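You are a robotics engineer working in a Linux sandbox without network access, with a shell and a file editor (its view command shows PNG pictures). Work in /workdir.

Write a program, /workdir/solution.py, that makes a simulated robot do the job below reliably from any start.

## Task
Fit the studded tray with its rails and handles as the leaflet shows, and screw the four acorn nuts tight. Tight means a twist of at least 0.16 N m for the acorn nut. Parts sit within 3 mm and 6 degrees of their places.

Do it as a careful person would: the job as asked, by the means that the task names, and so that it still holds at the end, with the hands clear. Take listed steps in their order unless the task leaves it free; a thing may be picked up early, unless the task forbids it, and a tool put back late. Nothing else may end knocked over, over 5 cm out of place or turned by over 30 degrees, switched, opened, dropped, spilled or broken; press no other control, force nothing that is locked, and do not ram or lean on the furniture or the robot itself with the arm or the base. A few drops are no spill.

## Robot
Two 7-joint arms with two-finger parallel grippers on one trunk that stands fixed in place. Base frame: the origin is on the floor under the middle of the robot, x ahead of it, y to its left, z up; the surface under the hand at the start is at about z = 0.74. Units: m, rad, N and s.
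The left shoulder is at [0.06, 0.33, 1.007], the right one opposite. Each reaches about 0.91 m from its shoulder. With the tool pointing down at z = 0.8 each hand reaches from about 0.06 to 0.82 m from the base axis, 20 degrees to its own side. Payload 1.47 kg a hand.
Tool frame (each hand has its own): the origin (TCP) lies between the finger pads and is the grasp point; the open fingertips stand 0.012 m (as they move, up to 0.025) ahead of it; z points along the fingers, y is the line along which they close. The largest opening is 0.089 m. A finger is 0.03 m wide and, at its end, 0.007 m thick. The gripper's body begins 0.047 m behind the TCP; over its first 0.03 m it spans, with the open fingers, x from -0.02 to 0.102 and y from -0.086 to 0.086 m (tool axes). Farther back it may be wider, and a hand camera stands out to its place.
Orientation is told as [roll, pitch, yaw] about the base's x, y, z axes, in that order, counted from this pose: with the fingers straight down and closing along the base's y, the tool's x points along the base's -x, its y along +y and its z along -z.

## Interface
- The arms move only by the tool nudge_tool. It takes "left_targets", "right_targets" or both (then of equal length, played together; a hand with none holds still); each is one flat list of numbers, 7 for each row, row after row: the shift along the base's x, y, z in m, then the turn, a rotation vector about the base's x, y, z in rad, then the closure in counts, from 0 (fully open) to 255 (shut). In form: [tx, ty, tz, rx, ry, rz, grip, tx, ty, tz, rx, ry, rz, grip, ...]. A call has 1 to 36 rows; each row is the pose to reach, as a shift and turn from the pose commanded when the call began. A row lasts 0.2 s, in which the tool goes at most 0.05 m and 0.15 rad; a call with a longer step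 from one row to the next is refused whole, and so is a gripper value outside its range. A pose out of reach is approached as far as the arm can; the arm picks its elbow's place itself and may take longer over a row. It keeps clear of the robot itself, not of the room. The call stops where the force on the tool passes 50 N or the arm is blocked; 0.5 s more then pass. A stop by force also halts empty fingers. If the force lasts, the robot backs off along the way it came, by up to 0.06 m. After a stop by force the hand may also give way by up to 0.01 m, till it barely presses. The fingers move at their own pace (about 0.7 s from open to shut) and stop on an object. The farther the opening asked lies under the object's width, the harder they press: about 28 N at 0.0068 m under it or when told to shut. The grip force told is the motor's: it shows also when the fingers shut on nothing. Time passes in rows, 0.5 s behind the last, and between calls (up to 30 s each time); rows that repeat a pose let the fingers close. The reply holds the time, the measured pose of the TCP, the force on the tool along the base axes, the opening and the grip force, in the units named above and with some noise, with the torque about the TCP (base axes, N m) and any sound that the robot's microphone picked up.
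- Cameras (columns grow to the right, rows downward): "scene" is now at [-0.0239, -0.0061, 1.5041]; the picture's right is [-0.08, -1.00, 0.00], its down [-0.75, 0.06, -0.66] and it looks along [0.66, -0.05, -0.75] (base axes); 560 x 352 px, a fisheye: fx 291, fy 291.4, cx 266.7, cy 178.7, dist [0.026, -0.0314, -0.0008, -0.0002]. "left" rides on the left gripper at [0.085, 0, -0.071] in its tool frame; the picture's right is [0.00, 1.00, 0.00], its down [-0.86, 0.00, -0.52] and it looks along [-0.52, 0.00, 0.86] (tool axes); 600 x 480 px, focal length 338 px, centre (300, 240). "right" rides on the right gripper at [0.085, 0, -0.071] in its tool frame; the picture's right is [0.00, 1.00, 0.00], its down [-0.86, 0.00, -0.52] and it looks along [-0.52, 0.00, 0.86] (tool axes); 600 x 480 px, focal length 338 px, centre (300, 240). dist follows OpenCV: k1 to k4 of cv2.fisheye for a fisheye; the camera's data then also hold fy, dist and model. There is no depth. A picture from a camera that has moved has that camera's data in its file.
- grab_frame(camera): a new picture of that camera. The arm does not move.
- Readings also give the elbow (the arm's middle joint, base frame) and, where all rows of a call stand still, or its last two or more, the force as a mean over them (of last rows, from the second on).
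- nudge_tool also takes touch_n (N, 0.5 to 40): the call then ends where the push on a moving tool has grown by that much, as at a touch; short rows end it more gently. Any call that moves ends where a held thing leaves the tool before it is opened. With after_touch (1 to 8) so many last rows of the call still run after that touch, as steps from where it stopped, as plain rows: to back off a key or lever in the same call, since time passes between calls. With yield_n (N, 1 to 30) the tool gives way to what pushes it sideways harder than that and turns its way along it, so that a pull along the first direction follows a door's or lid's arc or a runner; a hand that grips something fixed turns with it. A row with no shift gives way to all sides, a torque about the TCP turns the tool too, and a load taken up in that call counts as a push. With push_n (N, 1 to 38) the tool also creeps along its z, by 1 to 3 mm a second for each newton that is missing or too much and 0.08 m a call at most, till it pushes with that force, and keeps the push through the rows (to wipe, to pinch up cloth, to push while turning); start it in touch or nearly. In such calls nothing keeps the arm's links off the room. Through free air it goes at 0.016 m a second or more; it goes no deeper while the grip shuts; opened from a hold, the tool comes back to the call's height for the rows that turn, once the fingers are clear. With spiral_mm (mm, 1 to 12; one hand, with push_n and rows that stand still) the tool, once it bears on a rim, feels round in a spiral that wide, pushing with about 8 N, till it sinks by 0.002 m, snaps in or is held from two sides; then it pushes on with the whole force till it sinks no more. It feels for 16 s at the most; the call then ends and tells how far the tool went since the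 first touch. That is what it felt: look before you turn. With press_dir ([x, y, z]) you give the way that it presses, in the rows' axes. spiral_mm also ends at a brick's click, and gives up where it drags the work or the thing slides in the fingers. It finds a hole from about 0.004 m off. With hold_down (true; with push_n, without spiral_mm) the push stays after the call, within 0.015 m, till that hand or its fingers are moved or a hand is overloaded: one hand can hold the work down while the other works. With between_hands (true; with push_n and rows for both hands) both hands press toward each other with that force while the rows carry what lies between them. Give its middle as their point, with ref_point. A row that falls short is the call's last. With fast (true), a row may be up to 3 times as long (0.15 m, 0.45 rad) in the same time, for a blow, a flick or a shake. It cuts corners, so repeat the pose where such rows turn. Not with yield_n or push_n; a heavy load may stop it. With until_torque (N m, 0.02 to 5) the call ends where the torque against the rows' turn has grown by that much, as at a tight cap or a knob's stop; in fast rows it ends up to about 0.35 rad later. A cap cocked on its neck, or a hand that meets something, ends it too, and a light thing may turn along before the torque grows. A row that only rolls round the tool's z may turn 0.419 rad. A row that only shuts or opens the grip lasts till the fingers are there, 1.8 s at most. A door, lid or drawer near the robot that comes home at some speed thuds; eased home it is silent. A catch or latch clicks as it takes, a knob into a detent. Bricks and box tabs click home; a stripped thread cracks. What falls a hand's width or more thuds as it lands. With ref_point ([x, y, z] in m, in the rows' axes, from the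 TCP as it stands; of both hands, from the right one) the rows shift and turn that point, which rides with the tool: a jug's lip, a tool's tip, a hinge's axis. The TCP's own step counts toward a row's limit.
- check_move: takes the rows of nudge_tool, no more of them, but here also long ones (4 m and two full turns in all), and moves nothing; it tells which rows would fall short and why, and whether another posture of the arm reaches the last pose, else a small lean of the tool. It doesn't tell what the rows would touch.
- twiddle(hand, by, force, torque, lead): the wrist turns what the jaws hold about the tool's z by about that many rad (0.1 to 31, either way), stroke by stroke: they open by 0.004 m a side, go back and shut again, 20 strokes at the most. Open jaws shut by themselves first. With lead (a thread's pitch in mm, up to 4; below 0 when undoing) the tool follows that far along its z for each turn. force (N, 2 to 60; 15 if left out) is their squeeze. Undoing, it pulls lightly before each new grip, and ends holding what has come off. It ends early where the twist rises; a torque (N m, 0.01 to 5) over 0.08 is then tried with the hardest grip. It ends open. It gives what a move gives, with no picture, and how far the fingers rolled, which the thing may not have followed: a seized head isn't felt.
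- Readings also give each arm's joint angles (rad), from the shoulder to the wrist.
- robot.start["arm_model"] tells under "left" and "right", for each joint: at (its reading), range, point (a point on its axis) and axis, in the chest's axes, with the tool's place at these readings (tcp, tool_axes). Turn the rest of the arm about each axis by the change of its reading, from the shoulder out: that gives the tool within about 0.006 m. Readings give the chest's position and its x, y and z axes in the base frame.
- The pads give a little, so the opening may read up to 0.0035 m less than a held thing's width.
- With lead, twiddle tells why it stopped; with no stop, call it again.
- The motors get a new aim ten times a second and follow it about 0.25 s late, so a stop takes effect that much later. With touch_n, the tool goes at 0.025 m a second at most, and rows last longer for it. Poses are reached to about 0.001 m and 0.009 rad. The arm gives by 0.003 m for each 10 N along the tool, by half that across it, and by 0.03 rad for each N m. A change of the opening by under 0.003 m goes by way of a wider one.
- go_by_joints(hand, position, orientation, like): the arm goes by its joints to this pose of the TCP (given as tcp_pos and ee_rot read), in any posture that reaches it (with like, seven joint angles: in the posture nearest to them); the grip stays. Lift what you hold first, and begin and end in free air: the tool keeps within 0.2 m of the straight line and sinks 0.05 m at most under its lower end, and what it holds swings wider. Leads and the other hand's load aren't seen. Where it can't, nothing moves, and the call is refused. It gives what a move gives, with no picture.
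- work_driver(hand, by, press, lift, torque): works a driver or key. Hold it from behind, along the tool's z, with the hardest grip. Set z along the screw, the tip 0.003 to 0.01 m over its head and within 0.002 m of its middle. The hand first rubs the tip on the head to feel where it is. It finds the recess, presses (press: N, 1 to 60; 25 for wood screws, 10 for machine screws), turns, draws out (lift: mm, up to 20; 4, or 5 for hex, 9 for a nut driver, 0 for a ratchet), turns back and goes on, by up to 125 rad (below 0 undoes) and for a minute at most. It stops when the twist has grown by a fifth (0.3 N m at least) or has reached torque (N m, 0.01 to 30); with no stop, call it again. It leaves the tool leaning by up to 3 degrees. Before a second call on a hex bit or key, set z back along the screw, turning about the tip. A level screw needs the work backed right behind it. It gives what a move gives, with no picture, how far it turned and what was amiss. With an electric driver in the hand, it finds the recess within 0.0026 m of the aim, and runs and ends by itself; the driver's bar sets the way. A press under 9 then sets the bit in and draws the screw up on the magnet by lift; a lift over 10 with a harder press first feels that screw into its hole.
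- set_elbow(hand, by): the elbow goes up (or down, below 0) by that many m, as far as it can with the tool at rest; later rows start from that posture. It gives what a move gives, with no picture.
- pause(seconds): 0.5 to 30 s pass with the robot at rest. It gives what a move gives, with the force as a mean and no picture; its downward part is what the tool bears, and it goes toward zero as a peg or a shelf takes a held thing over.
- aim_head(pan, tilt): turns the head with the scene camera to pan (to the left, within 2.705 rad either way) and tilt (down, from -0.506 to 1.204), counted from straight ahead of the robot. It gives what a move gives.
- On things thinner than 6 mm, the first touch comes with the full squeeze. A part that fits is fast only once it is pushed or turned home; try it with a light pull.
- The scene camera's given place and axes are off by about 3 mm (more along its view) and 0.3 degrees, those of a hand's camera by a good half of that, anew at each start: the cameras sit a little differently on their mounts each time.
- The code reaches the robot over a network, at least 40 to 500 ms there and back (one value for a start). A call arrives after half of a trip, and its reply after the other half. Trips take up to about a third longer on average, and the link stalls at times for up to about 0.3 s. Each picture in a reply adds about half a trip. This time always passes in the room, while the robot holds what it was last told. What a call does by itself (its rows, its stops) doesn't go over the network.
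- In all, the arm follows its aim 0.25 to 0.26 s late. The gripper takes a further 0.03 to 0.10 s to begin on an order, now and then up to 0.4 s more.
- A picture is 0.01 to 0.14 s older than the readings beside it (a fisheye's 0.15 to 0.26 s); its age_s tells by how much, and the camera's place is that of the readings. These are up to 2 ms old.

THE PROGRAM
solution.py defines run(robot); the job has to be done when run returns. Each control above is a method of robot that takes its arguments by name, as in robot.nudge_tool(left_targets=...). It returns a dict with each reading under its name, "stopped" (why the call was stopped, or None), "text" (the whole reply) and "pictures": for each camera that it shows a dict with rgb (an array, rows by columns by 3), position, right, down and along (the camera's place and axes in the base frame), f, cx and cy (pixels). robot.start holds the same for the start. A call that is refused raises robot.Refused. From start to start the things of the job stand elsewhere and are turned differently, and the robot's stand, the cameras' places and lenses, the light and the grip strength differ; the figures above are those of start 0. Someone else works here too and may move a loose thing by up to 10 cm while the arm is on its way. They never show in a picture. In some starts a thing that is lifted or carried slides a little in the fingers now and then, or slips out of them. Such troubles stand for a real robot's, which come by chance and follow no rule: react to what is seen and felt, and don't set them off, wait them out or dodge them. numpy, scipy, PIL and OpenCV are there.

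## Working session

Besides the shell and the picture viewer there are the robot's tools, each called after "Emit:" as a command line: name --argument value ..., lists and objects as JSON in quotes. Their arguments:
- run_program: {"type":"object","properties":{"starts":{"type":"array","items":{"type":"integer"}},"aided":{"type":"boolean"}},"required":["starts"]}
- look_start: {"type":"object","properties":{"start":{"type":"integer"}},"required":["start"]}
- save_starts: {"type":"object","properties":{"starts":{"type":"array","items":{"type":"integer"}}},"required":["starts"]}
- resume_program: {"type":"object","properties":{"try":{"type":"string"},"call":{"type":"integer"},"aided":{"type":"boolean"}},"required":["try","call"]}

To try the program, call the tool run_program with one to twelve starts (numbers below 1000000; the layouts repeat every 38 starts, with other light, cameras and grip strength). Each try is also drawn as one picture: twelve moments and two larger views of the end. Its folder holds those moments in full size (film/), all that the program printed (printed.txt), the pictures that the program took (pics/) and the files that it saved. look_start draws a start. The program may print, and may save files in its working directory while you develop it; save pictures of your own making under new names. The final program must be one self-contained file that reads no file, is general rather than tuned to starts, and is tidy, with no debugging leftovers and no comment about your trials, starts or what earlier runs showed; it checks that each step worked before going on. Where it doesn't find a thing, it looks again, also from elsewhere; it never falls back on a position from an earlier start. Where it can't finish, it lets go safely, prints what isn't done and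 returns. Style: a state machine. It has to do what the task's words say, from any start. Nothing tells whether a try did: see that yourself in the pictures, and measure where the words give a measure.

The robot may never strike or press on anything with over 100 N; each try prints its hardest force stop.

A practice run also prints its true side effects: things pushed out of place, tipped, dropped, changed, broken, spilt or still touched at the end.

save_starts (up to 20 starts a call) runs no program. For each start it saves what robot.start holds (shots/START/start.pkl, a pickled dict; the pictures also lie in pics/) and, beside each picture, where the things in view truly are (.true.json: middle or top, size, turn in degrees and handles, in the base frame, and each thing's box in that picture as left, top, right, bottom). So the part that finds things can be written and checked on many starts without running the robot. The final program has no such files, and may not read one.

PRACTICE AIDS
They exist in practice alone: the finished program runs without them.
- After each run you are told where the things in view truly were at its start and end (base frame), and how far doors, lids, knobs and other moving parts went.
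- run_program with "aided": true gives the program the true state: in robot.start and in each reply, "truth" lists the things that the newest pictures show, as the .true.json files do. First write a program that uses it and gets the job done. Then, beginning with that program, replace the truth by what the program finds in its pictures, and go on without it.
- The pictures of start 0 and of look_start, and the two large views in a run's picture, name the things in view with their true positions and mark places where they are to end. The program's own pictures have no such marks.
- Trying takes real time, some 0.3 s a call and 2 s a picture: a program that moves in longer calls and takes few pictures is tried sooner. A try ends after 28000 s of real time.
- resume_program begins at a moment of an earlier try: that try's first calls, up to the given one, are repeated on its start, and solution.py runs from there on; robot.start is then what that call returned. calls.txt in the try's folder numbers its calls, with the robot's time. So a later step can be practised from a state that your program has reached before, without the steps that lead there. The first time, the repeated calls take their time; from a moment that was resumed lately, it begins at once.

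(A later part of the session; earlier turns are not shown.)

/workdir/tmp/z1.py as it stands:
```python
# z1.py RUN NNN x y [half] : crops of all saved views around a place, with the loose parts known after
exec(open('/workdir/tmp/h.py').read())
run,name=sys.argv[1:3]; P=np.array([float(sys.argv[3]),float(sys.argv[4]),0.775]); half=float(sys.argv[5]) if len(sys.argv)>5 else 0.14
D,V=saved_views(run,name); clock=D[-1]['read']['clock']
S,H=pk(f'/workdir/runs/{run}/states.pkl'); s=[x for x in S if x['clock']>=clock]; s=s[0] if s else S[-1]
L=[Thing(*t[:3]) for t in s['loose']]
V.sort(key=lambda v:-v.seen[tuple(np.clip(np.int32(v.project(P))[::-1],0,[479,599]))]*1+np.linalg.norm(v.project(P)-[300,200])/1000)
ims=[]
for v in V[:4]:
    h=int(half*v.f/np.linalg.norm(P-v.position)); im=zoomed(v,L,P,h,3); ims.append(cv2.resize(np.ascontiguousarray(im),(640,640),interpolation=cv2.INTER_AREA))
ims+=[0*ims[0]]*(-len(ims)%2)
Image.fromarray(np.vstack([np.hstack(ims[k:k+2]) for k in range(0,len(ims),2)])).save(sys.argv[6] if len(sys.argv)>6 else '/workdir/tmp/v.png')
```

Emit:
run_program --starts '[116,118,119,131,137,145,141,142,147,151]'

```text
start 116: the program ran to its end; ended at 1841 s after 992 calls; force stops 0; side effects: none; picture: runs/027_start116/film.png
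truly, at the start (base frame, m): studded tray middle [0.535, 0.03, 0.784], turned -90.0 degrees; brass baluster middle [0.36, 0.306, 0.749], turned -93.0 degrees; brass baluster middle [0.359, 0.223, 0.754], turned 100.0 degrees; brass baluster middle [0.577, 0.239, 0.766], turned 105.0 degrees; brass baluster middle [0.442, 0.266, 0.766], turned -131.0 degrees; side rail middle [0.683, 0.03, 0.764], turned -90.0 degrees; arched handle middle [0.38, 0.119, 0.772], turned 110.0 degrees; side rail middle [0.727, 0.03, 0.764], turned -90.0 degrees; arched handle middle [0.535, -0.16, 0.777], turned 0.0 degrees; acorn nut middle [0.399, 0.009, 0.767], turned -63.0 degrees; acorn nut middle [0.371, -0.191, 0.755], turned 179.0 degrees; acorn nut middle [0.414, -0.215, 0.767], turned -60.0 degrees; acorn nut middle [0.476, -0.305, 0.755], turned -135.0 degrees; green work board middle [0.565, 0.03, 0.75], turned -90.0 degrees; tumbler middle [0.625, -0.332, 0.769], turned -90.0 degrees; tumbler middle [0.625, -0.413, 0.769], turned -90.0 degrees
truly, at the end (base frame, m): studded tray middle [0.532, 0.029, 0.784], turned -93.0 degrees; brass baluster middle [0.466, 0.153, 0.777], turned -38.0 degrees; brass baluster middle [0.61, 0.146, 0.777], turned 87.0 degrees; side rail middle [0.604, 0.026, 0.795], turned -93.0 degrees; arched handle middle [0.537, 0.149, 0.824], turned 177.0 degrees; side rail middle [0.46, 0.032, 0.795], turned -93.0 degrees; arched handle middle [0.527, -0.09, 0.824], turned -3.0 degrees; acorn nut middle [0.466, 0.153, 0.822], turned 50.0 degrees; acorn nut middle [0.454, -0.087, 0.822], turned -9.0 degrees; acorn nut middle [0.61, 0.146, 0.822], turned 4.0 degrees; acorn nut middle [0.598, -0.094, 0.822], turned -65.0 degrees; brown carton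 left bottom flap middle [0.438, -0.64, 0.748], turned to 0.0 degrees (shut 90.0, open 0.0); brown carton left wall middle [0.515, -0.64, 0.748], turned to 2.0 degrees (shut 90.0, open 0.0); brown carton front bottom flap middle [0.434, -0.67, 0.742], turned to 0.0 degrees (shut 90.0, open 0.0); brown carton middle [0.515, -0.67, 0.742], turned -90.0 degrees; tumbler middle [0.625, -0.494, 0.769], turned -90.0 degrees
truly, parts that move: brown carton left bottom flap turns from 90 (shut) to 0 (open) degrees: 0 at the start, 0 to 0 on the way, 0 at the end; brown carton left wall turns from 90 (shut) to 0 (open) degrees: 2 at the start, 2 to 2 on the way, 2 at the end; brown carton front bottom flap turns from 90 (shut) to 0 (open) degrees: 0 at the start, 0 to 0 on the way, 0 at the end
pick: the baluster has moved
inspect: the baluster is not where it was
The tray is done.

start 118: the program ran to its end; ended at 2540 s after 1148 calls; force stops 0; side effects: none; picture: runs/027_start118/film.png
truly, at the start (base frame, m): studded tray middle [0.585, 0.127, 0.784], turned -92.0 degrees; brass baluster middle [0.527, 0.453, 0.749], turned 178.0 degrees; brass baluster middle [0.459, 0.36, 0.766], turned 7.0 degrees; brass baluster middle [0.592, 0.289, 0.766], turned -74.0 degrees; brass baluster middle [0.778, 0.336, 0.766], turned -16.0 degrees; side rail middle [0.733, 0.123, 0.764], turned -92.0 degrees; arched handle middle [0.595, 0.345, 0.777], turned -3.0 degrees; side rail middle [0.777, 0.122, 0.764], turned -92.0 degrees; arched handle middle [0.613, -0.035, 0.777], turned -2.0 degrees; acorn nut middle [0.43, -0.083, 0.767], turned 111.0 degrees; acorn nut middle [0.728, -0.175, 0.767], turned 32.0 degrees; acorn nut middle [0.412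, -0.147, 0.755], turned -111.0 degrees; acorn nut middle [0.747, -0.063, 0.767], turned -15.0 degrees; tumbler middle [0.675, -0.232, 0.769], turned -90.0 degrees; green work board middle [0.615, 0.126, 0.75], turned -92.0 degrees; tumbler middle [0.675, -0.313, 0.769], turned -90.0 degrees
truly, at the end (base frame, m): studded tray middle [0.583, 0.126, 0.784], turned -95.0 degrees; brass baluster middle [0.521, 0.25, 0.777], turned -58.0 degrees; brass baluster middle [0.665, 0.24, 0.777], turned -78.0 degrees; side rail middle [0.655, 0.119, 0.795], turned -95.0 degrees; arched handle middle [0.573, 0.007, 0.824], turned -5.0 degrees; side rail middle [0.511, 0.132, 0.795], turned -95.0 degrees; arched handle middle [0.593, 0.245, 0.824], turned -5.0 degrees; acorn nut middle [0.521, 0.251, 0.822], turned 45.0 degrees; acorn nut middle [0.664, 0.24, 0.822], turned -52.0 degrees; acorn nut middle [0.645, 0.0, 0.822], turned -113.0 degrees; acorn nut middle [0.501, 0.012, 0.822], turned -48.0 degrees; brown carton left bottom flap middle [0.488, -0.54, 0.748], turned to 0.0 degrees (shut 90.0, open 0.0); brown carton front bottom flap middle [0.484, -0.57, 0.742], turned to 0.0 degrees (shut 90.0, open 0.0); brown carton left wall middle [0.565, -0.54, 0.748], turned to 2.0 degrees (shut 90.0, open 0.0); brown carton back bottom flap middle [0.484, -0.71, 0.751], turned to 0.0 degrees (shut 90.0, open 0.0); brown carton left top flap middle [0.643, -0.54, 0.748], turned to 0.0 degrees (shut 90.0, open 0.0)
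truly, parts that move: brown carton left bottom flap turns from 90 (shut) to 0 (open) degrees: 0 at the start, 0 to 0 on the way, 0 at the end; brown carton left wall turns from 90 (shut) to 0 (open) degrees: 2 at the start, 2 to 2 on the way, 2 at the end; brown carton front bottom flap turns from 90 (shut) to 0 (open) degrees: 0 at the start, 0 to 0 on the way, 0 at the end; brown carton back bottom flap turns from 90 (shut) to 0 (open) degrees: 0 at the start, 0 to 0 on the way, 0 at the end; brown carton left top flap turns from 90 (shut) to 0 (open) degrees: 0 at the start, 0 to 0 on the way, 0 at the end; brown carton back wall turns from 90 (shut) to 0 (open) degrees: 178 at the start, 178 to 178 on the way, 178 at the end
carry: the left arm was stopped: stopped in row 1 (left hand): the held thing left the tool; the commanded pose is now the measured one
inspect: the baluster is not where it was
carry: the left arm was stopped: stopped in row 11 (left hand): the held thing left the tool; the commanded pose is now the measured one
The tray is done.

start 119: the program ran to its end; ended at 1766 s after 920 calls; force stops 0; side effects: none; picture: runs/027_start119/film.png
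truly, at the start (base frame, m): studded tray middle [0.535, -0.07, 0.784], turned -90.0 degrees; brass baluster middle [0.426, 0.135, 0.766], turned -107.0 degrees; brass baluster middle [0.466, 0.215, 0.766], turned 95.0 degrees; brass baluster middle [0.411, 0.271, 0.754], turned 65.0 degrees; brass baluster middle [0.588, 0.17, 0.766], turned 75.0 degrees; side rail middle [0.683, -0.07, 0.764], turned -90.0 degrees; arched handle middle [0.535, 0.12, 0.777], turned 0.0 degrees; side rail middle [0.727, -0.07, 0.764], turned -90.0 degrees; arched handle middle [0.566, -0.302, 0.777], turned 25.0 degrees; acorn nut middle [0.685, -0.292, 0.767], turned -15.0 degrees; acorn nut middle [0.472, -0.411, 0.755], turned -133.0 degrees; acorn nut middle [0.388, -0.203, 0.767], turned 131.0 degrees; acorn nut middle [0.732, -0.271, 0.767], turned 176.0 degrees; green work board middle [0.565, -0.07, 0.75], turned -90.0 degrees; tumbler middle [0.625, -0.432, 0.769], turned -90.0 degrees
truly, at the end (base frame, m): studded tray middle [0.53, -0.07, 0.784], turned -92.0 degrees; brass baluster middle [0.453, -0.188, 0.777], turned -35.0 degrees; side rail middle [0.458, -0.068, 0.795], turned 88.0 degrees; arched handle middle [0.535, 0.049, 0.824], turned -2.0 degrees; side rail middle [0.601, -0.073, 0.795], turned 88.0 degrees; arched handle middle [0.525, -0.19, 0.824], turned -3.0 degrees; acorn nut middle [0.463, 0.053, 0.822], turned -116.0 degrees; acorn nut middle [0.606, 0.047, 0.822], turned 94.0 degrees; acorn nut middle [0.453, -0.187, 0.822], turned -25.0 degrees; acorn nut middle [0.597, -0.193, 0.822], turned -151.0 degrees; wing nut middle [0.403, 0.675, 0.753], turned -90.0 degrees; tumbler middle [0.625, -0.513, 0.769], turned -90.0 degrees; tumbler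 middle [0.625, -0.594, 0.769], turned -90.0 degrees; tumbler middle [0.625, -0.432, 0.769], turned -90.0 degrees; brown carton left bottom flap middle [0.438, -0.74, 0.748], turned to 0.0 degrees (shut 90.0, open 0.0); brown carton left wall middle [0.515, -0.74, 0.748], turned to 2.0 degrees (shut 90.0, open 0.0)
truly, parts that move: brown carton left bottom flap turns from 90 (shut) to 0 (open) degrees: 0 at the start, 0 to 0 on the way, 0 at the end; brown carton left wall turns from 90 (shut) to 0 (open) degrees: 2 at the start, 2 to 2 on the way, 2 at the end
The tray is done.

start 131: the program ran to its end; ended at 1990 s after 1010 calls; force stops 0; side effects: none; picture: runs/027_start131/film.png
truly, at the start (base frame, m): studded tray middle [0.435, -0.02, 0.784], turned -90.0 degrees; brass baluster middle [0.403, 0.273, 0.766], turned -121.0 degrees; brass baluster middle [0.464, 0.22, 0.766], turned 116.0 degrees; brass baluster middle [0.325, 0.301, 0.749], turned -2.0 degrees; brass baluster middle [0.268, 0.066, 0.749], turned -88.0 degrees; side rail middle [0.583, -0.02, 0.764], turned -90.0 degrees; arched handle middle [0.435, 0.17, 0.777], turned 0.0 degrees; side rail middle [0.627, -0.02, 0.764], turned -90.0 degrees; arched handle middle [0.273, -0.314, 0.765], turned 100.0 degrees; acorn nut middle [0.546, -0.227, 0.767], turned -116.0 degrees; acorn nut middle [0.608, -0.235, 0.767], turned -44.0 degrees; acorn nut middle [0.251, -0.041, 0.752], turned -136.0 degrees; acorn nut middle [0.459, -0.345, 0.755], turned -41.0 degrees; green work board middle [0.465, -0.02, 0.75], turned -90.0 degrees; tumbler middle [0.525, -0.382, 0.769], turned -90.0 degrees; tumbler middle [0.606, -0.382, 0.769], turned -90.0 degrees
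truly, at the end (base frame, m): studded tray middle [0.43, -0.021, 0.784], turned -95.0 degrees; brass baluster middle [0.367, 0.105, 0.777], turned -80.0 degrees; brass baluster middle [0.349, -0.135, 0.777], turned -24.0 degrees; brass baluster middle [0.493, -0.147, 0.777], turned 102.0 degrees; brass baluster middle [0.511, 0.094, 0.777], turned -82.0 degrees; side rail middle [0.359, -0.015, 0.795], turned -95.0 degrees; arched handle middle [0.421, -0.141, 0.824], turned -5.0 degrees; side rail middle [0.502, -0.027, 0.795], turned 85.0 degrees; arched handle middle [0.44, 0.099, 0.824], turned -5.0 degrees; acorn nut middle [0.368, 0.105, 0.822], turned -142.0 degrees; acorn nut middle [0.512, 0.093, 0.822], turned -101.0 degrees; acorn nut middle [0.349, -0.135, 0.822], turned 152.0 degrees; acorn nut middle [0.492, -0.146, 0.822], turned -141.0 degrees; tumbler middle [0.525, -0.544, 0.769], turned -90.0 degrees; tumbler middle [0.525, -0.463, 0.769], turned -90.0 degrees; tumbler middle [0.606, -0.544, 0.769], turned -90.0 degrees
The tray is done.

start 137: the program ran to its end; ended at 1841 s after 997 calls; force stops 0; side effects: none; picture: runs/027_start137/film.png
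truly, at the start (base frame, m): studded tray middle [0.435, -0.07, 0.784], turned -90.0 degrees; brass baluster middle [0.486, 0.177, 0.766], turned 141.0 degrees; brass baluster middle [0.265, 0.242, 0.754], turned -10.0 degrees; brass baluster middle [0.367, 0.254, 0.754], turned 87.0 degrees; brass baluster middle [0.263, 0.055, 0.749], turned 88.0 degrees; side rail middle [0.583, -0.07, 0.764], turned -90.0 degrees; arched handle middle [0.377, 0.142, 0.777], turned 10.0 degrees; side rail middle [0.627, -0.07, 0.764], turned -90.0 degrees; arched handle middle [0.365, -0.276, 0.777], turned 144.0 degrees; acorn nut middle [0.567, -0.279, 0.767], turned 53.0 degrees; acorn nut middle [0.306, -0.176, 0.767], turned -60.0 degrees; acorn nut middle [0.296, -0.065, 0.767], turned -114.0 degrees; acorn nut middle [0.367, -0.404, 0.752], turned 155.0 degrees; green work board middle [0.465, -0.07, 0.75], turned -90.0 degrees; tumbler middle [0.525, -0.432, 0.769], turned -90.0 degrees; tumbler middle [0.606, -0.432, 0.769], turned -90.0 degrees
truly, at the end (base frame, m): studded tray middle [0.43, -0.068, 0.784], turned -94.0 degrees; brass baluster middle [0.351, -0.184, 0.777], turned 47.0 degrees; brass baluster middle [0.367, 0.057, 0.777], turned 128.0 degrees; brass baluster middle [0.51, 0.048, 0.777], turned -60.0 degrees; side rail middle [0.358, -0.063, 0.795], turned -94.0 degrees; arched handle middle [0.423, -0.187, 0.824], turned -4.0 degrees; side rail middle [0.502, -0.073, 0.795], turned 86.0 degrees; arched handle middle [0.438, 0.052, 0.824], turned 176.0 degrees; acorn nut middle [0.494, -0.193, 0.822], turned -79.0 degrees; acorn nut middle [0.367, 0.056, 0.822], turned 112.0 degrees; acorn nut middle [0.351, -0.183, 0.822], turned -49.0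 degrees; acorn nut middle [0.51, 0.047, 0.822], turned -143.0 degrees; tumbler middle [0.525, -0.513, 0.769], turned -90.0 degrees; tumbler middle [0.525, -0.594, 0.769], turned -90.0 degrees; tumbler middle [0.525, -0.432, 0.769], turned -90.0 degrees; tumbler middle [0.606, -0.513, 0.769], turned -90.0 degrees
The tray is done.

start 145: the program ran to its end; ended at 2732 s after 1350 calls; force stops 0; side effects: none; picture: runs/027_start145/film.png
truly, at the start (base frame, m): studded tray middle [0.435, 0.03, 0.784], turned -90.0 degrees; brass baluster middle [0.318, 0.152, 0.766], turned -52.0 degrees; brass baluster middle [0.511, 0.232, 0.766], turned 6.0 degrees; brass baluster middle [0.292, 0.089, 0.766], turned -54.0 degrees; brass baluster middle [0.321, 0.384, 0.754], turned 123.0 degrees; side rail middle [0.583, 0.03, 0.764], turned -90.0 degrees; arched handle middle [0.343, 0.271, 0.777], turned -114.0 degrees; side rail middle [0.627, 0.03, 0.764], turned -90.0 degrees; arched handle middle [0.435, -0.16, 0.777], turned 0.0 degrees; acorn nut middle [0.59, -0.188, 0.767], turned -6.0 degrees; acorn nut middle [0.597, -0.296, 0.755], turned -174.0 degrees; acorn nut middle [0.523, -0.258, 0.767], turned 59.0 degrees; acorn nut middle [0.312, -0.213, 0.767], turned 95.0 degrees; green work board middle [0.465, 0.03, 0.75], turned -90.0 degrees; tumbler middle [0.525, -0.332, 0.769], turned -90.0 degrees; tumbler middle [0.525, -0.413, 0.769], turned -90.0 degrees
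truly, at the end (base frame, m): studded tray middle [0.432, 0.03, 0.784], turned -93.0 degrees; brass baluster middle [0.51, 0.146, 0.777], turned 152.0 degrees; brass baluster middle [0.355, -0.087, 0.777], turned -120.0 degrees; brass baluster middle [0.366, 0.154, 0.777], turned 47.0 degrees; brass baluster middle [0.499, -0.094, 0.777], turned 172.0 degrees; side rail middle [0.504, 0.027, 0.795], turned 87.0 degrees; arched handle middle [0.438, 0.15, 0.824], turned 177.0 degrees; side rail middle [0.361, 0.034, 0.795], turned 87.0 degrees; arched handle middle [0.426, -0.09, 0.824], turned -3.0 degrees; acorn nut middle [0.51, 0.146, 0.822], turned 84.0 degrees; acorn nut middle [0.367, 0.153, 0.822], turned -64.0 degrees; acorn nut middle [0.498, -0.093, 0.822], turned 70.0 degrees; acorn nut middle [0.355, -0.086, 0.822], turned -103.0 degrees; tumbler middle [0.525, -0.494, 0.769], turned -90.0 degrees; shipping label middle [0.643, -0.62, 0.815], turned -90.0 degrees; brown carton left top flap middle [0.493, -0.64, 0.748], turned to 0.0 degrees (shut 90.0, open 0.0)
truly, parts that move: brown carton left top flap turns from 90 (shut) to 0 (open) degrees: 0 at the start, 0 to 0 on the way, 0 at the end; brown carton left wall turns from 90 (shut) to 0 (open) degrees: 2 at the start, 2 to 2 on the way, 2 at the end
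carry: the baluster has left the fingers
confirm: the baluster is not on its seat
carry: the right arm was stopped: stopped in row 11 (right hand): the held thing left the tool; the commanded pose is now the measured one
confirm: the nut is not on its seat
carry: the right arm was stopped: stopped in row 11 (right hand): the held thing left the tool; the commanded pose is now the measured one
The tray is done.

start 141: the program ran to its end; ended at 2239 s after 990 calls; force stops 0; side effects: none; picture: runs/027_start141/film.png
truly, at the start (base frame, m): studded tray middle [0.485, 0.13, 0.784], turned -90.0 degrees; brass baluster middle [0.334, 0.441, 0.754], turned -137.0 degrees; brass baluster middle [0.368, 0.322, 0.766], turned -136.0 degrees; brass baluster middle [0.384, 0.478, 0.754], turned 161.0 degrees; brass baluster middle [0.594, 0.291, 0.766], turned 21.0 degrees; side rail middle [0.633, 0.13, 0.764], turned -90.0 degrees; arched handle middle [0.564, 0.367, 0.777], turned 9.0 degrees; side rail middle [0.677, 0.13, 0.764], turned -90.0 degrees; arched handle middle [0.638, -0.139, 0.777], turned 24.0 degrees; acorn nut middle [0.311, 0.161, 0.755], turned 91.0 degrees; acorn nut middle [0.41, -0.214, 0.755], turned -99.0 degrees; acorn nut middle [0.348, -0.194, 0.755], turned 78.0 degrees; acorn nut middle [0.371, -0.039, 0.767], turned -163.0 degrees; green work board middle [0.515, 0.13, 0.75], turned -90.0 degrees; tumbler middle [0.575, -0.232, 0.769], turned -90.0 degrees; tumbler middle [0.656, -0.232, 0.769], turned -90.0 degrees
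truly, at the end (base frame, m): studded tray middle [0.483, 0.134, 0.784], turned -94.0 degrees; brass baluster middle [0.419, 0.257, 0.777], turned 70.0 degrees; brass baluster middle [0.563, 0.249, 0.777], turned 48.0 degrees; brass baluster middle [0.547, 0.008, 0.777], turned 143.0 degrees; brass baluster middle [0.403, 0.018, 0.777], turned 31.0 degrees; side rail middle [0.555, 0.129, 0.795], turned 86.0 degrees; arched handle middle [0.475, 0.014, 0.824], turned -4.0 degrees; side rail middle [0.412, 0.139, 0.795], turned 86.0 degrees; arched handle middle [0.491, 0.253, 0.824], turned 176.0 degrees; acorn nut middle [0.547, 0.009, 0.822], turned -96.0 degrees; acorn nut middle [0.419, 0.258, 0.822], turned 54.0 degrees; acorn nut middle [0.563, 0.248, 0.822], turned 178.0 degrees; acorn nut middle [0.403, 0.019, 0.822], turned -142.0 degrees; brown carton left wall middle [0.465, -0.54, 0.748], turned to 2.0 degrees (shut 90.0, open 0.0); brown carton left bottom flap middle [0.388, -0.54, 0.748], turned to 0.0 degrees (shut 90.0, open 0.0); brown carton left top flap middle [0.543, -0.54, 0.748], turned to 0.0 degrees (shut 90.0, open 0.0)
truly, parts that move: brown carton left wall turns from 90 (shut) to 0 (open) degrees: 2 at the start, 2 to 2 on the way, 2 at the end; brown carton left bottom flap turns from 90 (shut) to 0 (open) degrees: 0 at the start, 0 to 0 on the way, 0 at the end; brown carton left top flap turns from 90 (shut) to 0 (open) degrees: 0 at the start, 0 to 0 on the way, 0 at the end
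The tray is done.

start 142: the program ran to its end; ended at 3241 s after 1690 calls; force stops 0; side effects: none; picture: runs/027_start142/film.png
truly, at the start (base frame, m): studded tray middle [0.485, -0.02, 0.784], turned -90.0 degrees; brass baluster middle [0.309, 0.195, 0.749], turned 89.0 degrees; brass baluster middle [0.633, 0.229, 0.766], turned 51.0 degrees; brass baluster middle [0.42, 0.258, 0.766], turned -156.0 degrees; brass baluster middle [0.374, 0.16, 0.766], turned 180.0 degrees; side rail middle [0.633, -0.02, 0.764], turned -90.0 degrees; arched handle middle [0.485, 0.17, 0.777], turned 0.0 degrees; side rail middle [0.677, -0.02, 0.764], turned -90.0 degrees; arched handle middle [0.485, -0.21, 0.777], turned 0.0 degrees; acorn nut middle [0.656, -0.183, 0.767], turned -105.0 degrees; acorn nut middle [0.492, -0.351, 0.755], turned 119.0 degrees; acorn nut middle [0.327, -0.331, 0.755], turned -53.0 degrees; acorn nut middle [0.449, -0.278, 0.767], turned 167.0 degrees; tumbler middle [0.575, -0.382, 0.769], turned -90.0 degrees; tumbler middle [0.656, -0.382, 0.769], turned -90.0 degrees; tumbler middle [0.575, -0.463, 0.769], turned -90.0 degrees
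truly, at the end (base frame, m): studded tray middle [0.484, -0.018, 0.784], turned -92.0 degrees; brass baluster middle [0.559, 0.1, 0.777], turned 89.0 degrees; brass baluster middle [0.409, -0.137, 0.777], turned -104.0 degrees; brass baluster middle [0.416, 0.104, 0.777], turned 157.0 degrees; brass baluster middle [0.553, -0.14, 0.777], turned 7.0 degrees; side rail middle [0.556, -0.02, 0.795], turned 88.0 degrees; arched handle middle [0.481, -0.138, 0.824], turned -2.0 degrees; side rail middle [0.412, -0.016, 0.795], turned 88.0 degrees; arched handle middle [0.488, 0.102, 0.824], turned 178.0 degrees; acorn nut middle [0.409, -0.136, 0.822], turned -2.0 degrees; acorn nut middle [0.553, -0.14, 0.822], turned -177.0 degrees; acorn nut middle [0.416, 0.104, 0.822], turned -112.0 degrees; acorn nut middle [0.428, -0.149, 0.775], turned -130.0 degrees; tumbler middle [0.575, -0.544, 0.769], turned -90.0 degrees; tumbler middle [0.575, -0.463, 0.769], turned -90.0 degrees; brown carton left wall middle [0.465, -0.69, 0.748], turned to 2.0 degrees (shut 90.0, open 0.0)
truly, parts that move: brown carton left wall turns from 90 (shut) to 0 (open) degrees: 2 at the start, 2 to 2 on the way, 2 at the end; brown carton left bottom flap turns from 90 (shut) to 0 (open) degrees: 0 at the start, 0 to 0 on the way, 0 at the end; brown carton left top flap turns from 90 (shut) to 0 (open) degrees: 0 at the start, 0 to 0 on the way, 0 at the end
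carry: the right arm was stopped: stopped in row 1 (right hand): the held thing left the tool; the commanded pose is now the measured one
carry: the left arm was stopped: stopped in row 16 (left hand): the held thing left the tool; the commanded pose is now the measured one
confirm: the baluster is not on its seat
carry: the left arm was stopped: stopped in row 10 (left hand): the held thing left the tool; the commanded pose is now the measured one
pick: the baluster has moved
choose: no loose baluster is in sight
carry: the right arm was stopped: stopped in row 7 (right hand): the held thing left the tool; the commanded pose is now the measured one
carry: the right arm was stopped: stopped in row 13 (right hand): the held thing left the tool; the commanded pose is now the measured one
choose: no loose nut is in sight
choose: no loose nut is in sight
choose: no loose nut is in sight
choose: no loose nut is in sight
choose: no hand can get at a nut
choose: no loose nut is in sight
choose: no loose nut is in sight
choose: no loose nut is in sight
choose: no loose nut is in sight
choose: no loose nut is in sight
choose: no loose nut is in sight
choose: no loose nut is in sight
choose: no loose nut is in sight
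choose: no loose nut is in sight
choose: no loose nut is in sight
Not done: 1 x nut

start 147: the program ran to its end; ended at 2339 s after 1202 calls; force stops 0; side effects: none; picture: runs/027_start147/film.png
truly, at the start (base frame, m): studded tray middle [0.588, 0.148, 0.784], turned 92.0 degrees; brass baluster middle [0.441, 0.332, 0.766], turned -3.0 degrees; brass baluster middle [0.569, 0.452, 0.754], turned 71.0 degrees; brass baluster middle [0.768, 0.323, 0.766], turned -114.0 degrees; brass baluster middle [0.517, 0.44, 0.754], turned -156.0 degrees; side rail middle [0.733, 0.13, 0.764], turned -90.0 degrees; arched handle middle [0.585, 0.32, 0.777], turned 0.0 degrees; side rail middle [0.777, 0.13, 0.764], turned -90.0 degrees; arched handle middle [0.585, -0.06, 0.777], turned 0.0 degrees; acorn nut middle [0.469, -0.035, 0.767], turned 72.0 degrees; acorn nut middle [0.567, -0.096, 0.767], turned 13.0 degrees; acorn nut middle [0.41, 0.017, 0.755], turned 90.0 degrees; acorn nut middle [0.776, -0.089, 0.767], turned 52.0 degrees; green work board middle [0.615, 0.13, 0.75], turned -90.0 degrees; tumbler middle [0.675, -0.232, 0.769], turned -90.0 degrees; tumbler middle [0.675, -0.313, 0.769], turned -90.0 degrees
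truly, at the end (base frame, m): studded tray middle [0.587, 0.15, 0.784], turned 87.0 degrees; brass baluster middle [0.665, 0.266, 0.777], turned -157.0 degrees; brass baluster middle [0.521, 0.274, 0.777], turned -111.0 degrees; side rail middle [0.515, 0.153, 0.795], turned -93.0 degrees; arched handle middle [0.593, 0.27, 0.824], turned -3.0 degrees; side rail middle [0.659, 0.147, 0.795], turned 87.0 degrees; arched handle middle [0.582, 0.031, 0.824], turned -3.0 degrees; acorn nut middle [0.521, 0.273, 0.822], turned -176.0 degrees; acorn nut middle [0.509, 0.034, 0.822], turned -135.0 degrees; acorn nut middle [0.665, 0.266, 0.822], turned 84.0 degrees; acorn nut middle [0.653, 0.027, 0.822], turned 32.0 degrees; brown carton left bottom flap middle [0.488, -0.54, 0.748], turned to 0.0 degrees (shut 90.0, open 0.0); brown carton front bottom flap middle [0.484, -0.57, 0.742], turned to 0.0 degrees (shut 90.0, open 0.0); brown carton left wall middle [0.565, -0.54, 0.748], turned to 2.0 degrees (shut 90.0, open 0.0); brown carton back bottom flap middle [0.484, -0.71, 0.751], turned to 0.0 degrees (shut 90.0, open 0.0); brown carton left top flap middle [0.643, -0.54, 0.748], turned to 0.0 degrees (shut 90.0, open 0.0)
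truly, parts that move: brown carton left bottom flap turns from 90 (shut) to 0 (open) degrees: 0 at the start, 0 to 0 on the way, 0 at the end; brown carton left wall turns from 90 (shut) to 0 (open) degrees: 2 at the start, 2 to 2 on the way, 2 at the end; brown carton front bottom flap turns from 90 (shut) to 0 (open) degrees: 0 at the start, 0 to 0 on the way, 0 at the end; brown carton left top flap turns from 90 (shut) to 0 (open) degrees: 0 at the start, 0 to 0 on the way, 0 at the end; brown carton back bottom flap turns from 90 (shut) to 0 (open) degrees: 0 at the start, 0 to 0 on the way, 0 at the end
carry: the left arm was stopped: stopped in row 10 (left hand): the held thing left the tool; the commanded pose is now the measured one
pick: the baluster has moved
inspect: the baluster is not where it was
choose: no hand can get at a baluster
tighten: the stroke went wrong: stopped in row 5 (right hand): the held thing left the tool; the commanded pose is now the measured one
The tray is done.

start 151: the program ran to its end; ended at 1877 s after 948 calls; force stops 0; side effects: none; picture: runs/027_start151/film.png
truly, at the start (base frame, m): studded tray middle [0.459, 0.021, 0.784], turned 0.0 degrees; brass baluster middle [0.462, 0.283, 0.766], turned 151.0 degrees; brass baluster middle [0.331, 0.158, 0.766], turned -24.0 degrees; brass baluster middle [0.309, 0.375, 0.754], turned 159.0 degrees; brass baluster middle [0.505, 0.268, 0.766], turned 158.0 degrees; side rail middle [0.628, 0.073, 0.764], turned -88.0 degrees; arched handle middle [0.517, 0.162, 0.777], turned 172.0 degrees; side rail middle [0.672, 0.074, 0.764], turned -88.0 degrees; arched handle middle [0.486, -0.122, 0.777], turned 2.0 degrees; acorn nut middle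 [0.519, -0.29, 0.755], turned 72.0 degrees; acorn nut middle [0.385, -0.248, 0.755], turned 77.0 degrees; acorn nut middle [0.466, -0.211, 0.767], turned -121.0 degrees; acorn nut middle [0.642, -0.179, 0.767], turned -27.0 degrees; tumbler middle [0.575, -0.332, 0.769], turned -90.0 degrees; green work board middle [0.51, 0.069, 0.75], turned -88.0 degrees; tumbler middle [0.656, -0.332, 0.769], turned -90.0 degrees
truly, at the end (base frame, m): studded tray middle [0.461, 0.021, 0.784], turned -5.0 degrees; brass baluster middle [0.347, 0.103, 0.777], turned 98.0 degrees; brass baluster middle [0.336, -0.039, 0.777], turned -116.0 degrees; side rail middle [0.455, -0.05, 0.795], turned 175.0 degrees; arched handle middle [0.581, 0.011, 0.824], turned -95.0 degrees; side rail middle [0.468, 0.093, 0.795], turned -5.0 degrees; arched handle middle [0.342, 0.031, 0.824], turned -95.0 degrees; acorn nut middle [0.587, 0.083, 0.822], turned 29.0 degrees; acorn nut middle [0.347, 0.103, 0.822], turned -155.0 degrees; acorn nut middle [0.335, -0.04, 0.822], turned 27.0 degrees; acorn nut middle [0.574, -0.061, 0.822], turned 136.0 degrees; tumbler middle [0.575, -0.494, 0.769], turned -90.0 degrees; brown carton left wall middle [0.465, -0.64, 0.748], turned to 2.0 degrees (shut 90.0, open 0.0); brown carton left bottom flap middle [0.388, -0.64, 0.748], turned to 0.0 degrees (shut 90.0, open 0.0); brown carton left top flap middle [0.543, -0.64, 0.748], turned to 0.0 degrees (shut 90.0, open 0.0); brown carton middle [0.465, -0.67, 0.742], turned -90.0 degrees
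truly, parts that move: brown carton left wall turns from 90 (shut) to 0 (open) degrees: 2 at the start, 2 to 2 on the way, 2 at the end; brown carton left bottom flap turns from 90 (shut) to 0 (open) degrees: 0 at the start, 0 to 0 on the way, 0 at the end; brown carton left top flap turns from 90 (shut) to 0 (open) degrees: 0 at the start, 0 to 0 on the way, 0 at the end
The tray is done.
```

```bash
cd /workdir; for r in runs/027_*; do echo $r; grep -E 'twists|snug' $r/log.txt | sed -e 's/  */ /g' | awk '/snug/{printf "%s snug%s:", (n++?"\n":""), $3} /twists/{gsub(/twists/,""); printf " %s", $0}' | sed -E 's/\[[^]]* ([-0-9.]+ +[-0-9.]+ +[-0-9.]+) *\]/[\1]/g' | cut -c1-260; echo; done
```

```text
runs/027_start116
 snug31:   [0.09 -0.04 0.08] G 20.5    [0.22 0.19 0.08] G 20.5 
 snug31:   [0.22 0.32 0.25] G 20.8    [0.14 0.27 0.31] G 19.5 
 snug31:   [0.17 0.14 0.25] G 21.4    [0.26 0.17 0.16] G 21.1 
 snug31:   [0.2 0.1 0.22] G 20.8    [0.21 0.2 0.11] G 20.6 

runs/027_start118
 snug31:   [0.16 0.17 0.17] G 27.4    [0.2 0.22 0.17] G 27.6    [0.19 0.15 0.12] G 27.5 
 snug31:   [0.09 0.17 0.21] G 28.1    [0.19 0.18 0.11] G 27.2 
 snug31:   [0.22 0.17 0.19] G 27.3    [0.21 0.2 0.17] G 28.0 
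 snug31:   [0.27 0.22 0.14] G 27.3    [0.25 0.26 0.22] G 27.2 

runs/027_start119
 snug31:   [0.18 0.12 0.09] G 27.9    [0.23 0.24 0.44] G 27.3 
 snug31:   [0.16 0.04 0.22] G 27.9    [0.15 0.13 0.2] G 27.7 
 snug31:   [0.25 0.22 0.12] G 27.7    [0.31 0.26 0.19] G 27.0 
 snug4:   [0.06 0.03 0.] G 27.0 
 snug20:   [0.14 0.22 0.26] G 27.9    [0.25 0.23 0.21] G 27.6 

runs/027_start131
 snug31:   [0.19 0.32 0.24] G 24.1    [0.34 0.22 0.64] G 23.9 
 snug34:   [0.26 0.24 0.19] G 23.7    [0.28 0.28 0.2] G 24.3 
 snug31:   [0.19 0.24 0.16] G 24.1    [0.17 0.27 0.32] G 23.3 
 snug31:   [0.3 0.25 0.25] G 23.4    [0.09 0.2 0.16] G 23.8 

runs/027_start137
 snug31:   [0.27 0.29 0.32] G 26.1    [0.14 0.4 0.23] G 25.6 
 snug31:   [0.15 0.11 0.06] G 25.7    [0.32 0.27 0.27] G 25.1 
 snug31:   [0.24 0.13 0.03] G 25.8    [0.25 0.21 0.08] G 26.1 
 snug32:   [0.22 0.2 0.19] G 25.5    [0.1 0.24 0.22] G 26.1    [0.06 0.14 0.27] G 25.6 

runs/027_start141
 snug31:   [0.14 0.18 0.16] G 27.9    [0.13 0.19 0.16] G 27.5    [0.09 0.22 0.17] G 27.9 
 snug31:   [0.22 0.15 0.3] G 27.9    [0.13 0.2 0.2] G 28.0    [0.07 0.29 0.68] G 27.8 
 snug32:   [0.26 0.18 0.2] G 27.8    [0.34 0.2 0.21] G 27.7 
 snug31:   [0.18 0.25 0.27] G 27.7    [0.16 0.18 0.27] G 27.6 

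runs/027_start142
 snug31:   [0.31 0.18 0.16] G 27.8    [0.23 0.3 0.17] G 28.0 
 snug31:   [0.23 0.22 0.22] G 27.9    [0.24 0.26 0.16] G 27.7 
 snug31:   [0.18 0.12 0.14] G 27.8    [0.27 0.27 0.17] G 27.7 

runs/027_start145
 snug31:   [0.18 0.06 0.14] G 28.1    [0.18 0.08 0.03] G 27.8    [0.24 0.16 0.] G 27.6 
 snug31:   [0.14 0.09 0.21] G 27.4    [0.18 0.23 0.12] G 28.2    [0.16 0.36 0.21] G 26.9 
 snug31:   [0.05 0.17 0.18] G 27.9    [0.22 0.21 0.36] G 26.7 
 snug31:   [0.18 0.09 0.11] G 28.0    [0.27 0.15 0.21] G 27.7 

runs/027_start147
 snug31:   [0.17 0.18 0.16] G 21.6    [0.15 0.28 0.22] G 21.1 
 snug31:   [0.22 0.15 0.2] G 21.4    [0.17 0.19 0.13] G 21.0 
 snug32:   [0.09 0.2 0.08] G 21.3    [0. 0.1 0.08] G 21.2    [0.11 0.06 0.21] G 21.1    [0.07 0.02 0.22] G 20.5 
 snug31:   [0.04 0.19 0.15] G 20.7    [0.09 0.05 0.18] G 20.2 
 snug1:   [0.2 0.14 0.08] G 20.5    [0.22 0.27 0.15] G 19.8 

runs/027_start151
 snug31:   [0.17 0.17 0.25] G 27.8    [0.29 0.17 0.12] G 27.6 
 snug31:   [0.08 0.21 0.26] G 28.0    [0.32 0.26 0.28] G 27.9 
 snug32:   [0.18 0.09 0.13] G 28.1    [0.23 0.07 0.14] G 28.0 
 snug6:   [0.03 0.02 0.03] G 27.9 
 snug1:   [-0.01 0.01 0.04] G 27.8 
 snug11:   [0.11 0.05 0.22] G 27.8    [0.19 0.09 0.24] G 27.8 
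```

View /workdir/runs/027_start142/film.png

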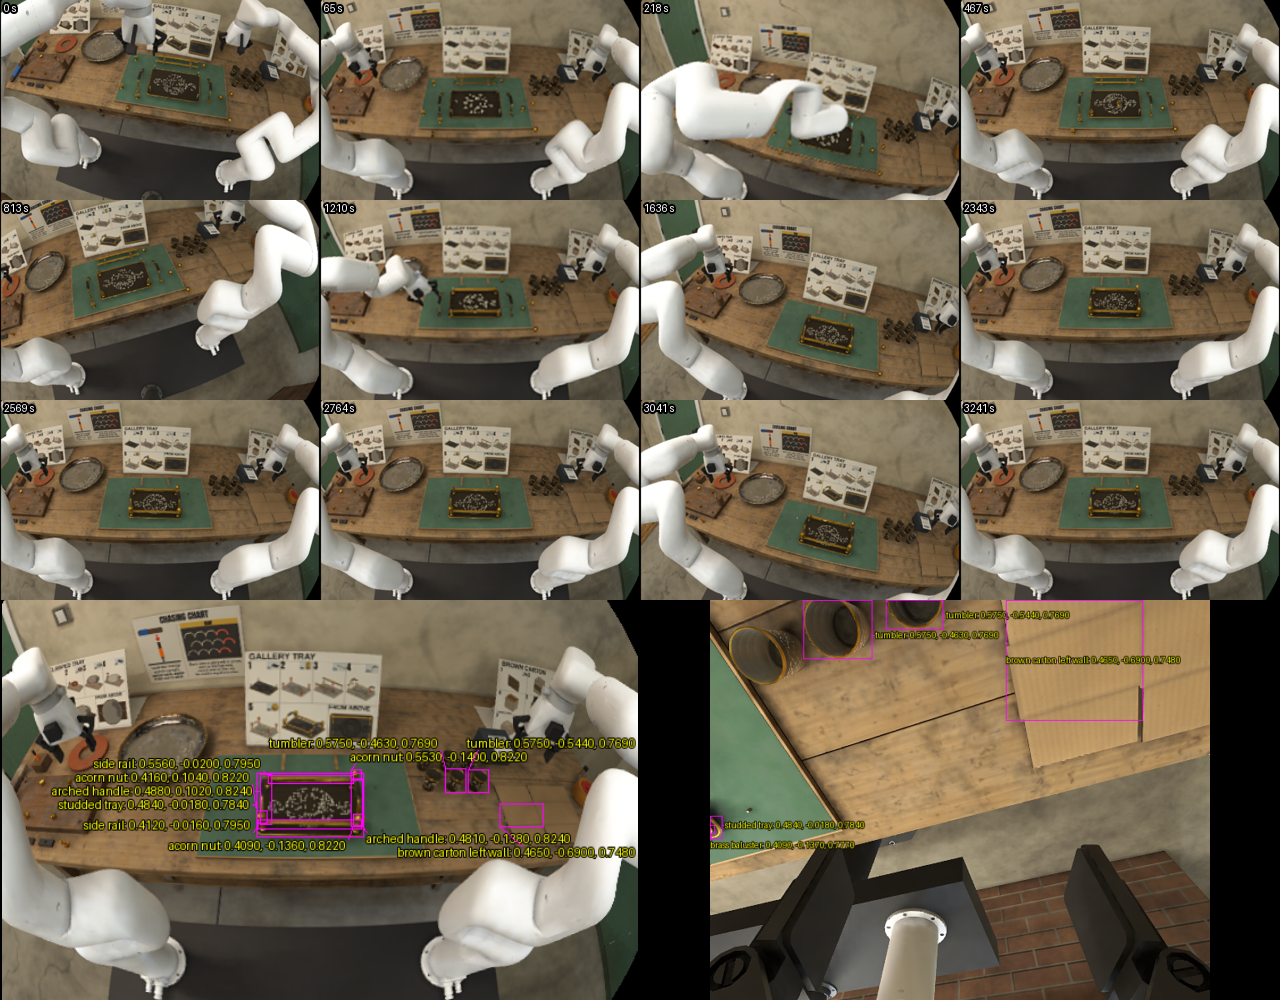

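```bash
cd /workdir; export OMP_NUM_THREADS=1; grep -n -E '!!!!|kept.*survey|found nut|plan .*seat (8|9|10|11)' runs/027_start142/log.txt | sed -n '25,70p' | cut -c1-170; n=$(ls runs/027_start142/*survey.pkl | tail -1 | xargs basename | cut -c1-3); python tmp/z1.py 027_start142 $n 0.428 -0.149 0.07 tmp/v.png
```

```text
151:  kept 016_survey call 299
158:  found nut 0 0.79 [ 0.6565 -0.1825  0.767 ] 
160:  found nut 0 0.73 [ 0.449  -0.2775  0.767 ] 
161:  found nut 0 0.77 [ 0.328  -0.3305  0.755 ] 
162:  found nut 0 0.84 [ 0.4925 -0.35    0.755 ] 
174:!!!! pick the baluster has moved
224:!!!! choose no loose baluster is in sight
229:  kept 027_survey call 414
235:  found nut 0 0.80 [ 0.6565 -0.182   0.767 ] 
237:  found nut 0 0.76 [ 0.4495 -0.277   0.767 ] 
238:  found nut 0 0.81 [ 0.3275 -0.33    0.755 ] 
239:  found nut 0 0.84 [ 0.4925 -0.3495  0.755 ] 
311:!!!! carry the right arm was stopped: stopped in row 7 (right hand): the held thing left the tool; the commanded pose is now the measured one
316:  kept 038_survey call 551
321:  found nut 0 0.82 [ 0.6565 -0.1815  0.767 ] 
323:  found nut 0 0.76 [ 0.4495 -0.2765  0.767 ] 
324:  found nut 0 0.76 [ 0.328  -0.3305  0.755 ] 
325:  found nut 0 0.84 [ 0.4925 -0.3495  0.755 ] 
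395:  plan right 1.36 gap 0.0330 lean [0. 0.] held [ 0.  0. 19.] seat 11 [ 0.4145 -0.1375  0.824 ] 0
424:  plan right 1.28 gap 0.0330 lean [0. 0.] held [ 0.  0. 19.] seat 8 [0.4127 0.1028 0.824 ] 0
431:!!!! carry the right arm was stopped: stopped in row 13 (right hand): the held thing left the tool; the commanded pose is now the measured one
436:  kept 057_survey call 857
438:  found nut 0 0.83 [ 0.3265 -0.3305  0.755 ] 
439:  found nut 0 0.48 [ 0.4925 -0.35    0.755 ] 
445:  plan right 0.05 gap 0.0330 lean [-0.15  0.  ] held [-0.3736  0.     19.0281] seat 8 [0.4128 0.1031 0.824 ] 0
474:  plan right 1.44 gap 0.0330 lean [0. 0.] held [ 0.  0. 19.] seat 10 [ 0.5534 -0.1384  0.824 ] 0
500:!!!! choose no loose nut is in sight
505:  kept 066_survey call 1193
509:!!!! choose no loose nut is in sight
514:  kept 067_survey call 1230
518:!!!! choose no loose nut is in sight
523:  kept 068_survey call 1265
527:!!!! choose no loose nut is in sight
532:  kept 069_survey call 1313
534:  found nut 134 0.60 [ 0.427  -0.147   0.7747] 
537:!!!! choose no hand can get at a nut
542:  kept 070_survey call 1347
546:!!!! choose no loose nut is in sight
551:  kept 071_survey call 1382
555:!!!! choose no loose nut is in sight
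560:  kept 072_survey call 1422
564:!!!! choose no loose nut is in sight
569:  kept 073_survey call 1459
573:!!!! choose no loose nut is in sight
578:  kept 074_survey call 1493
582:!!!! choose no loose nut is in sight
```

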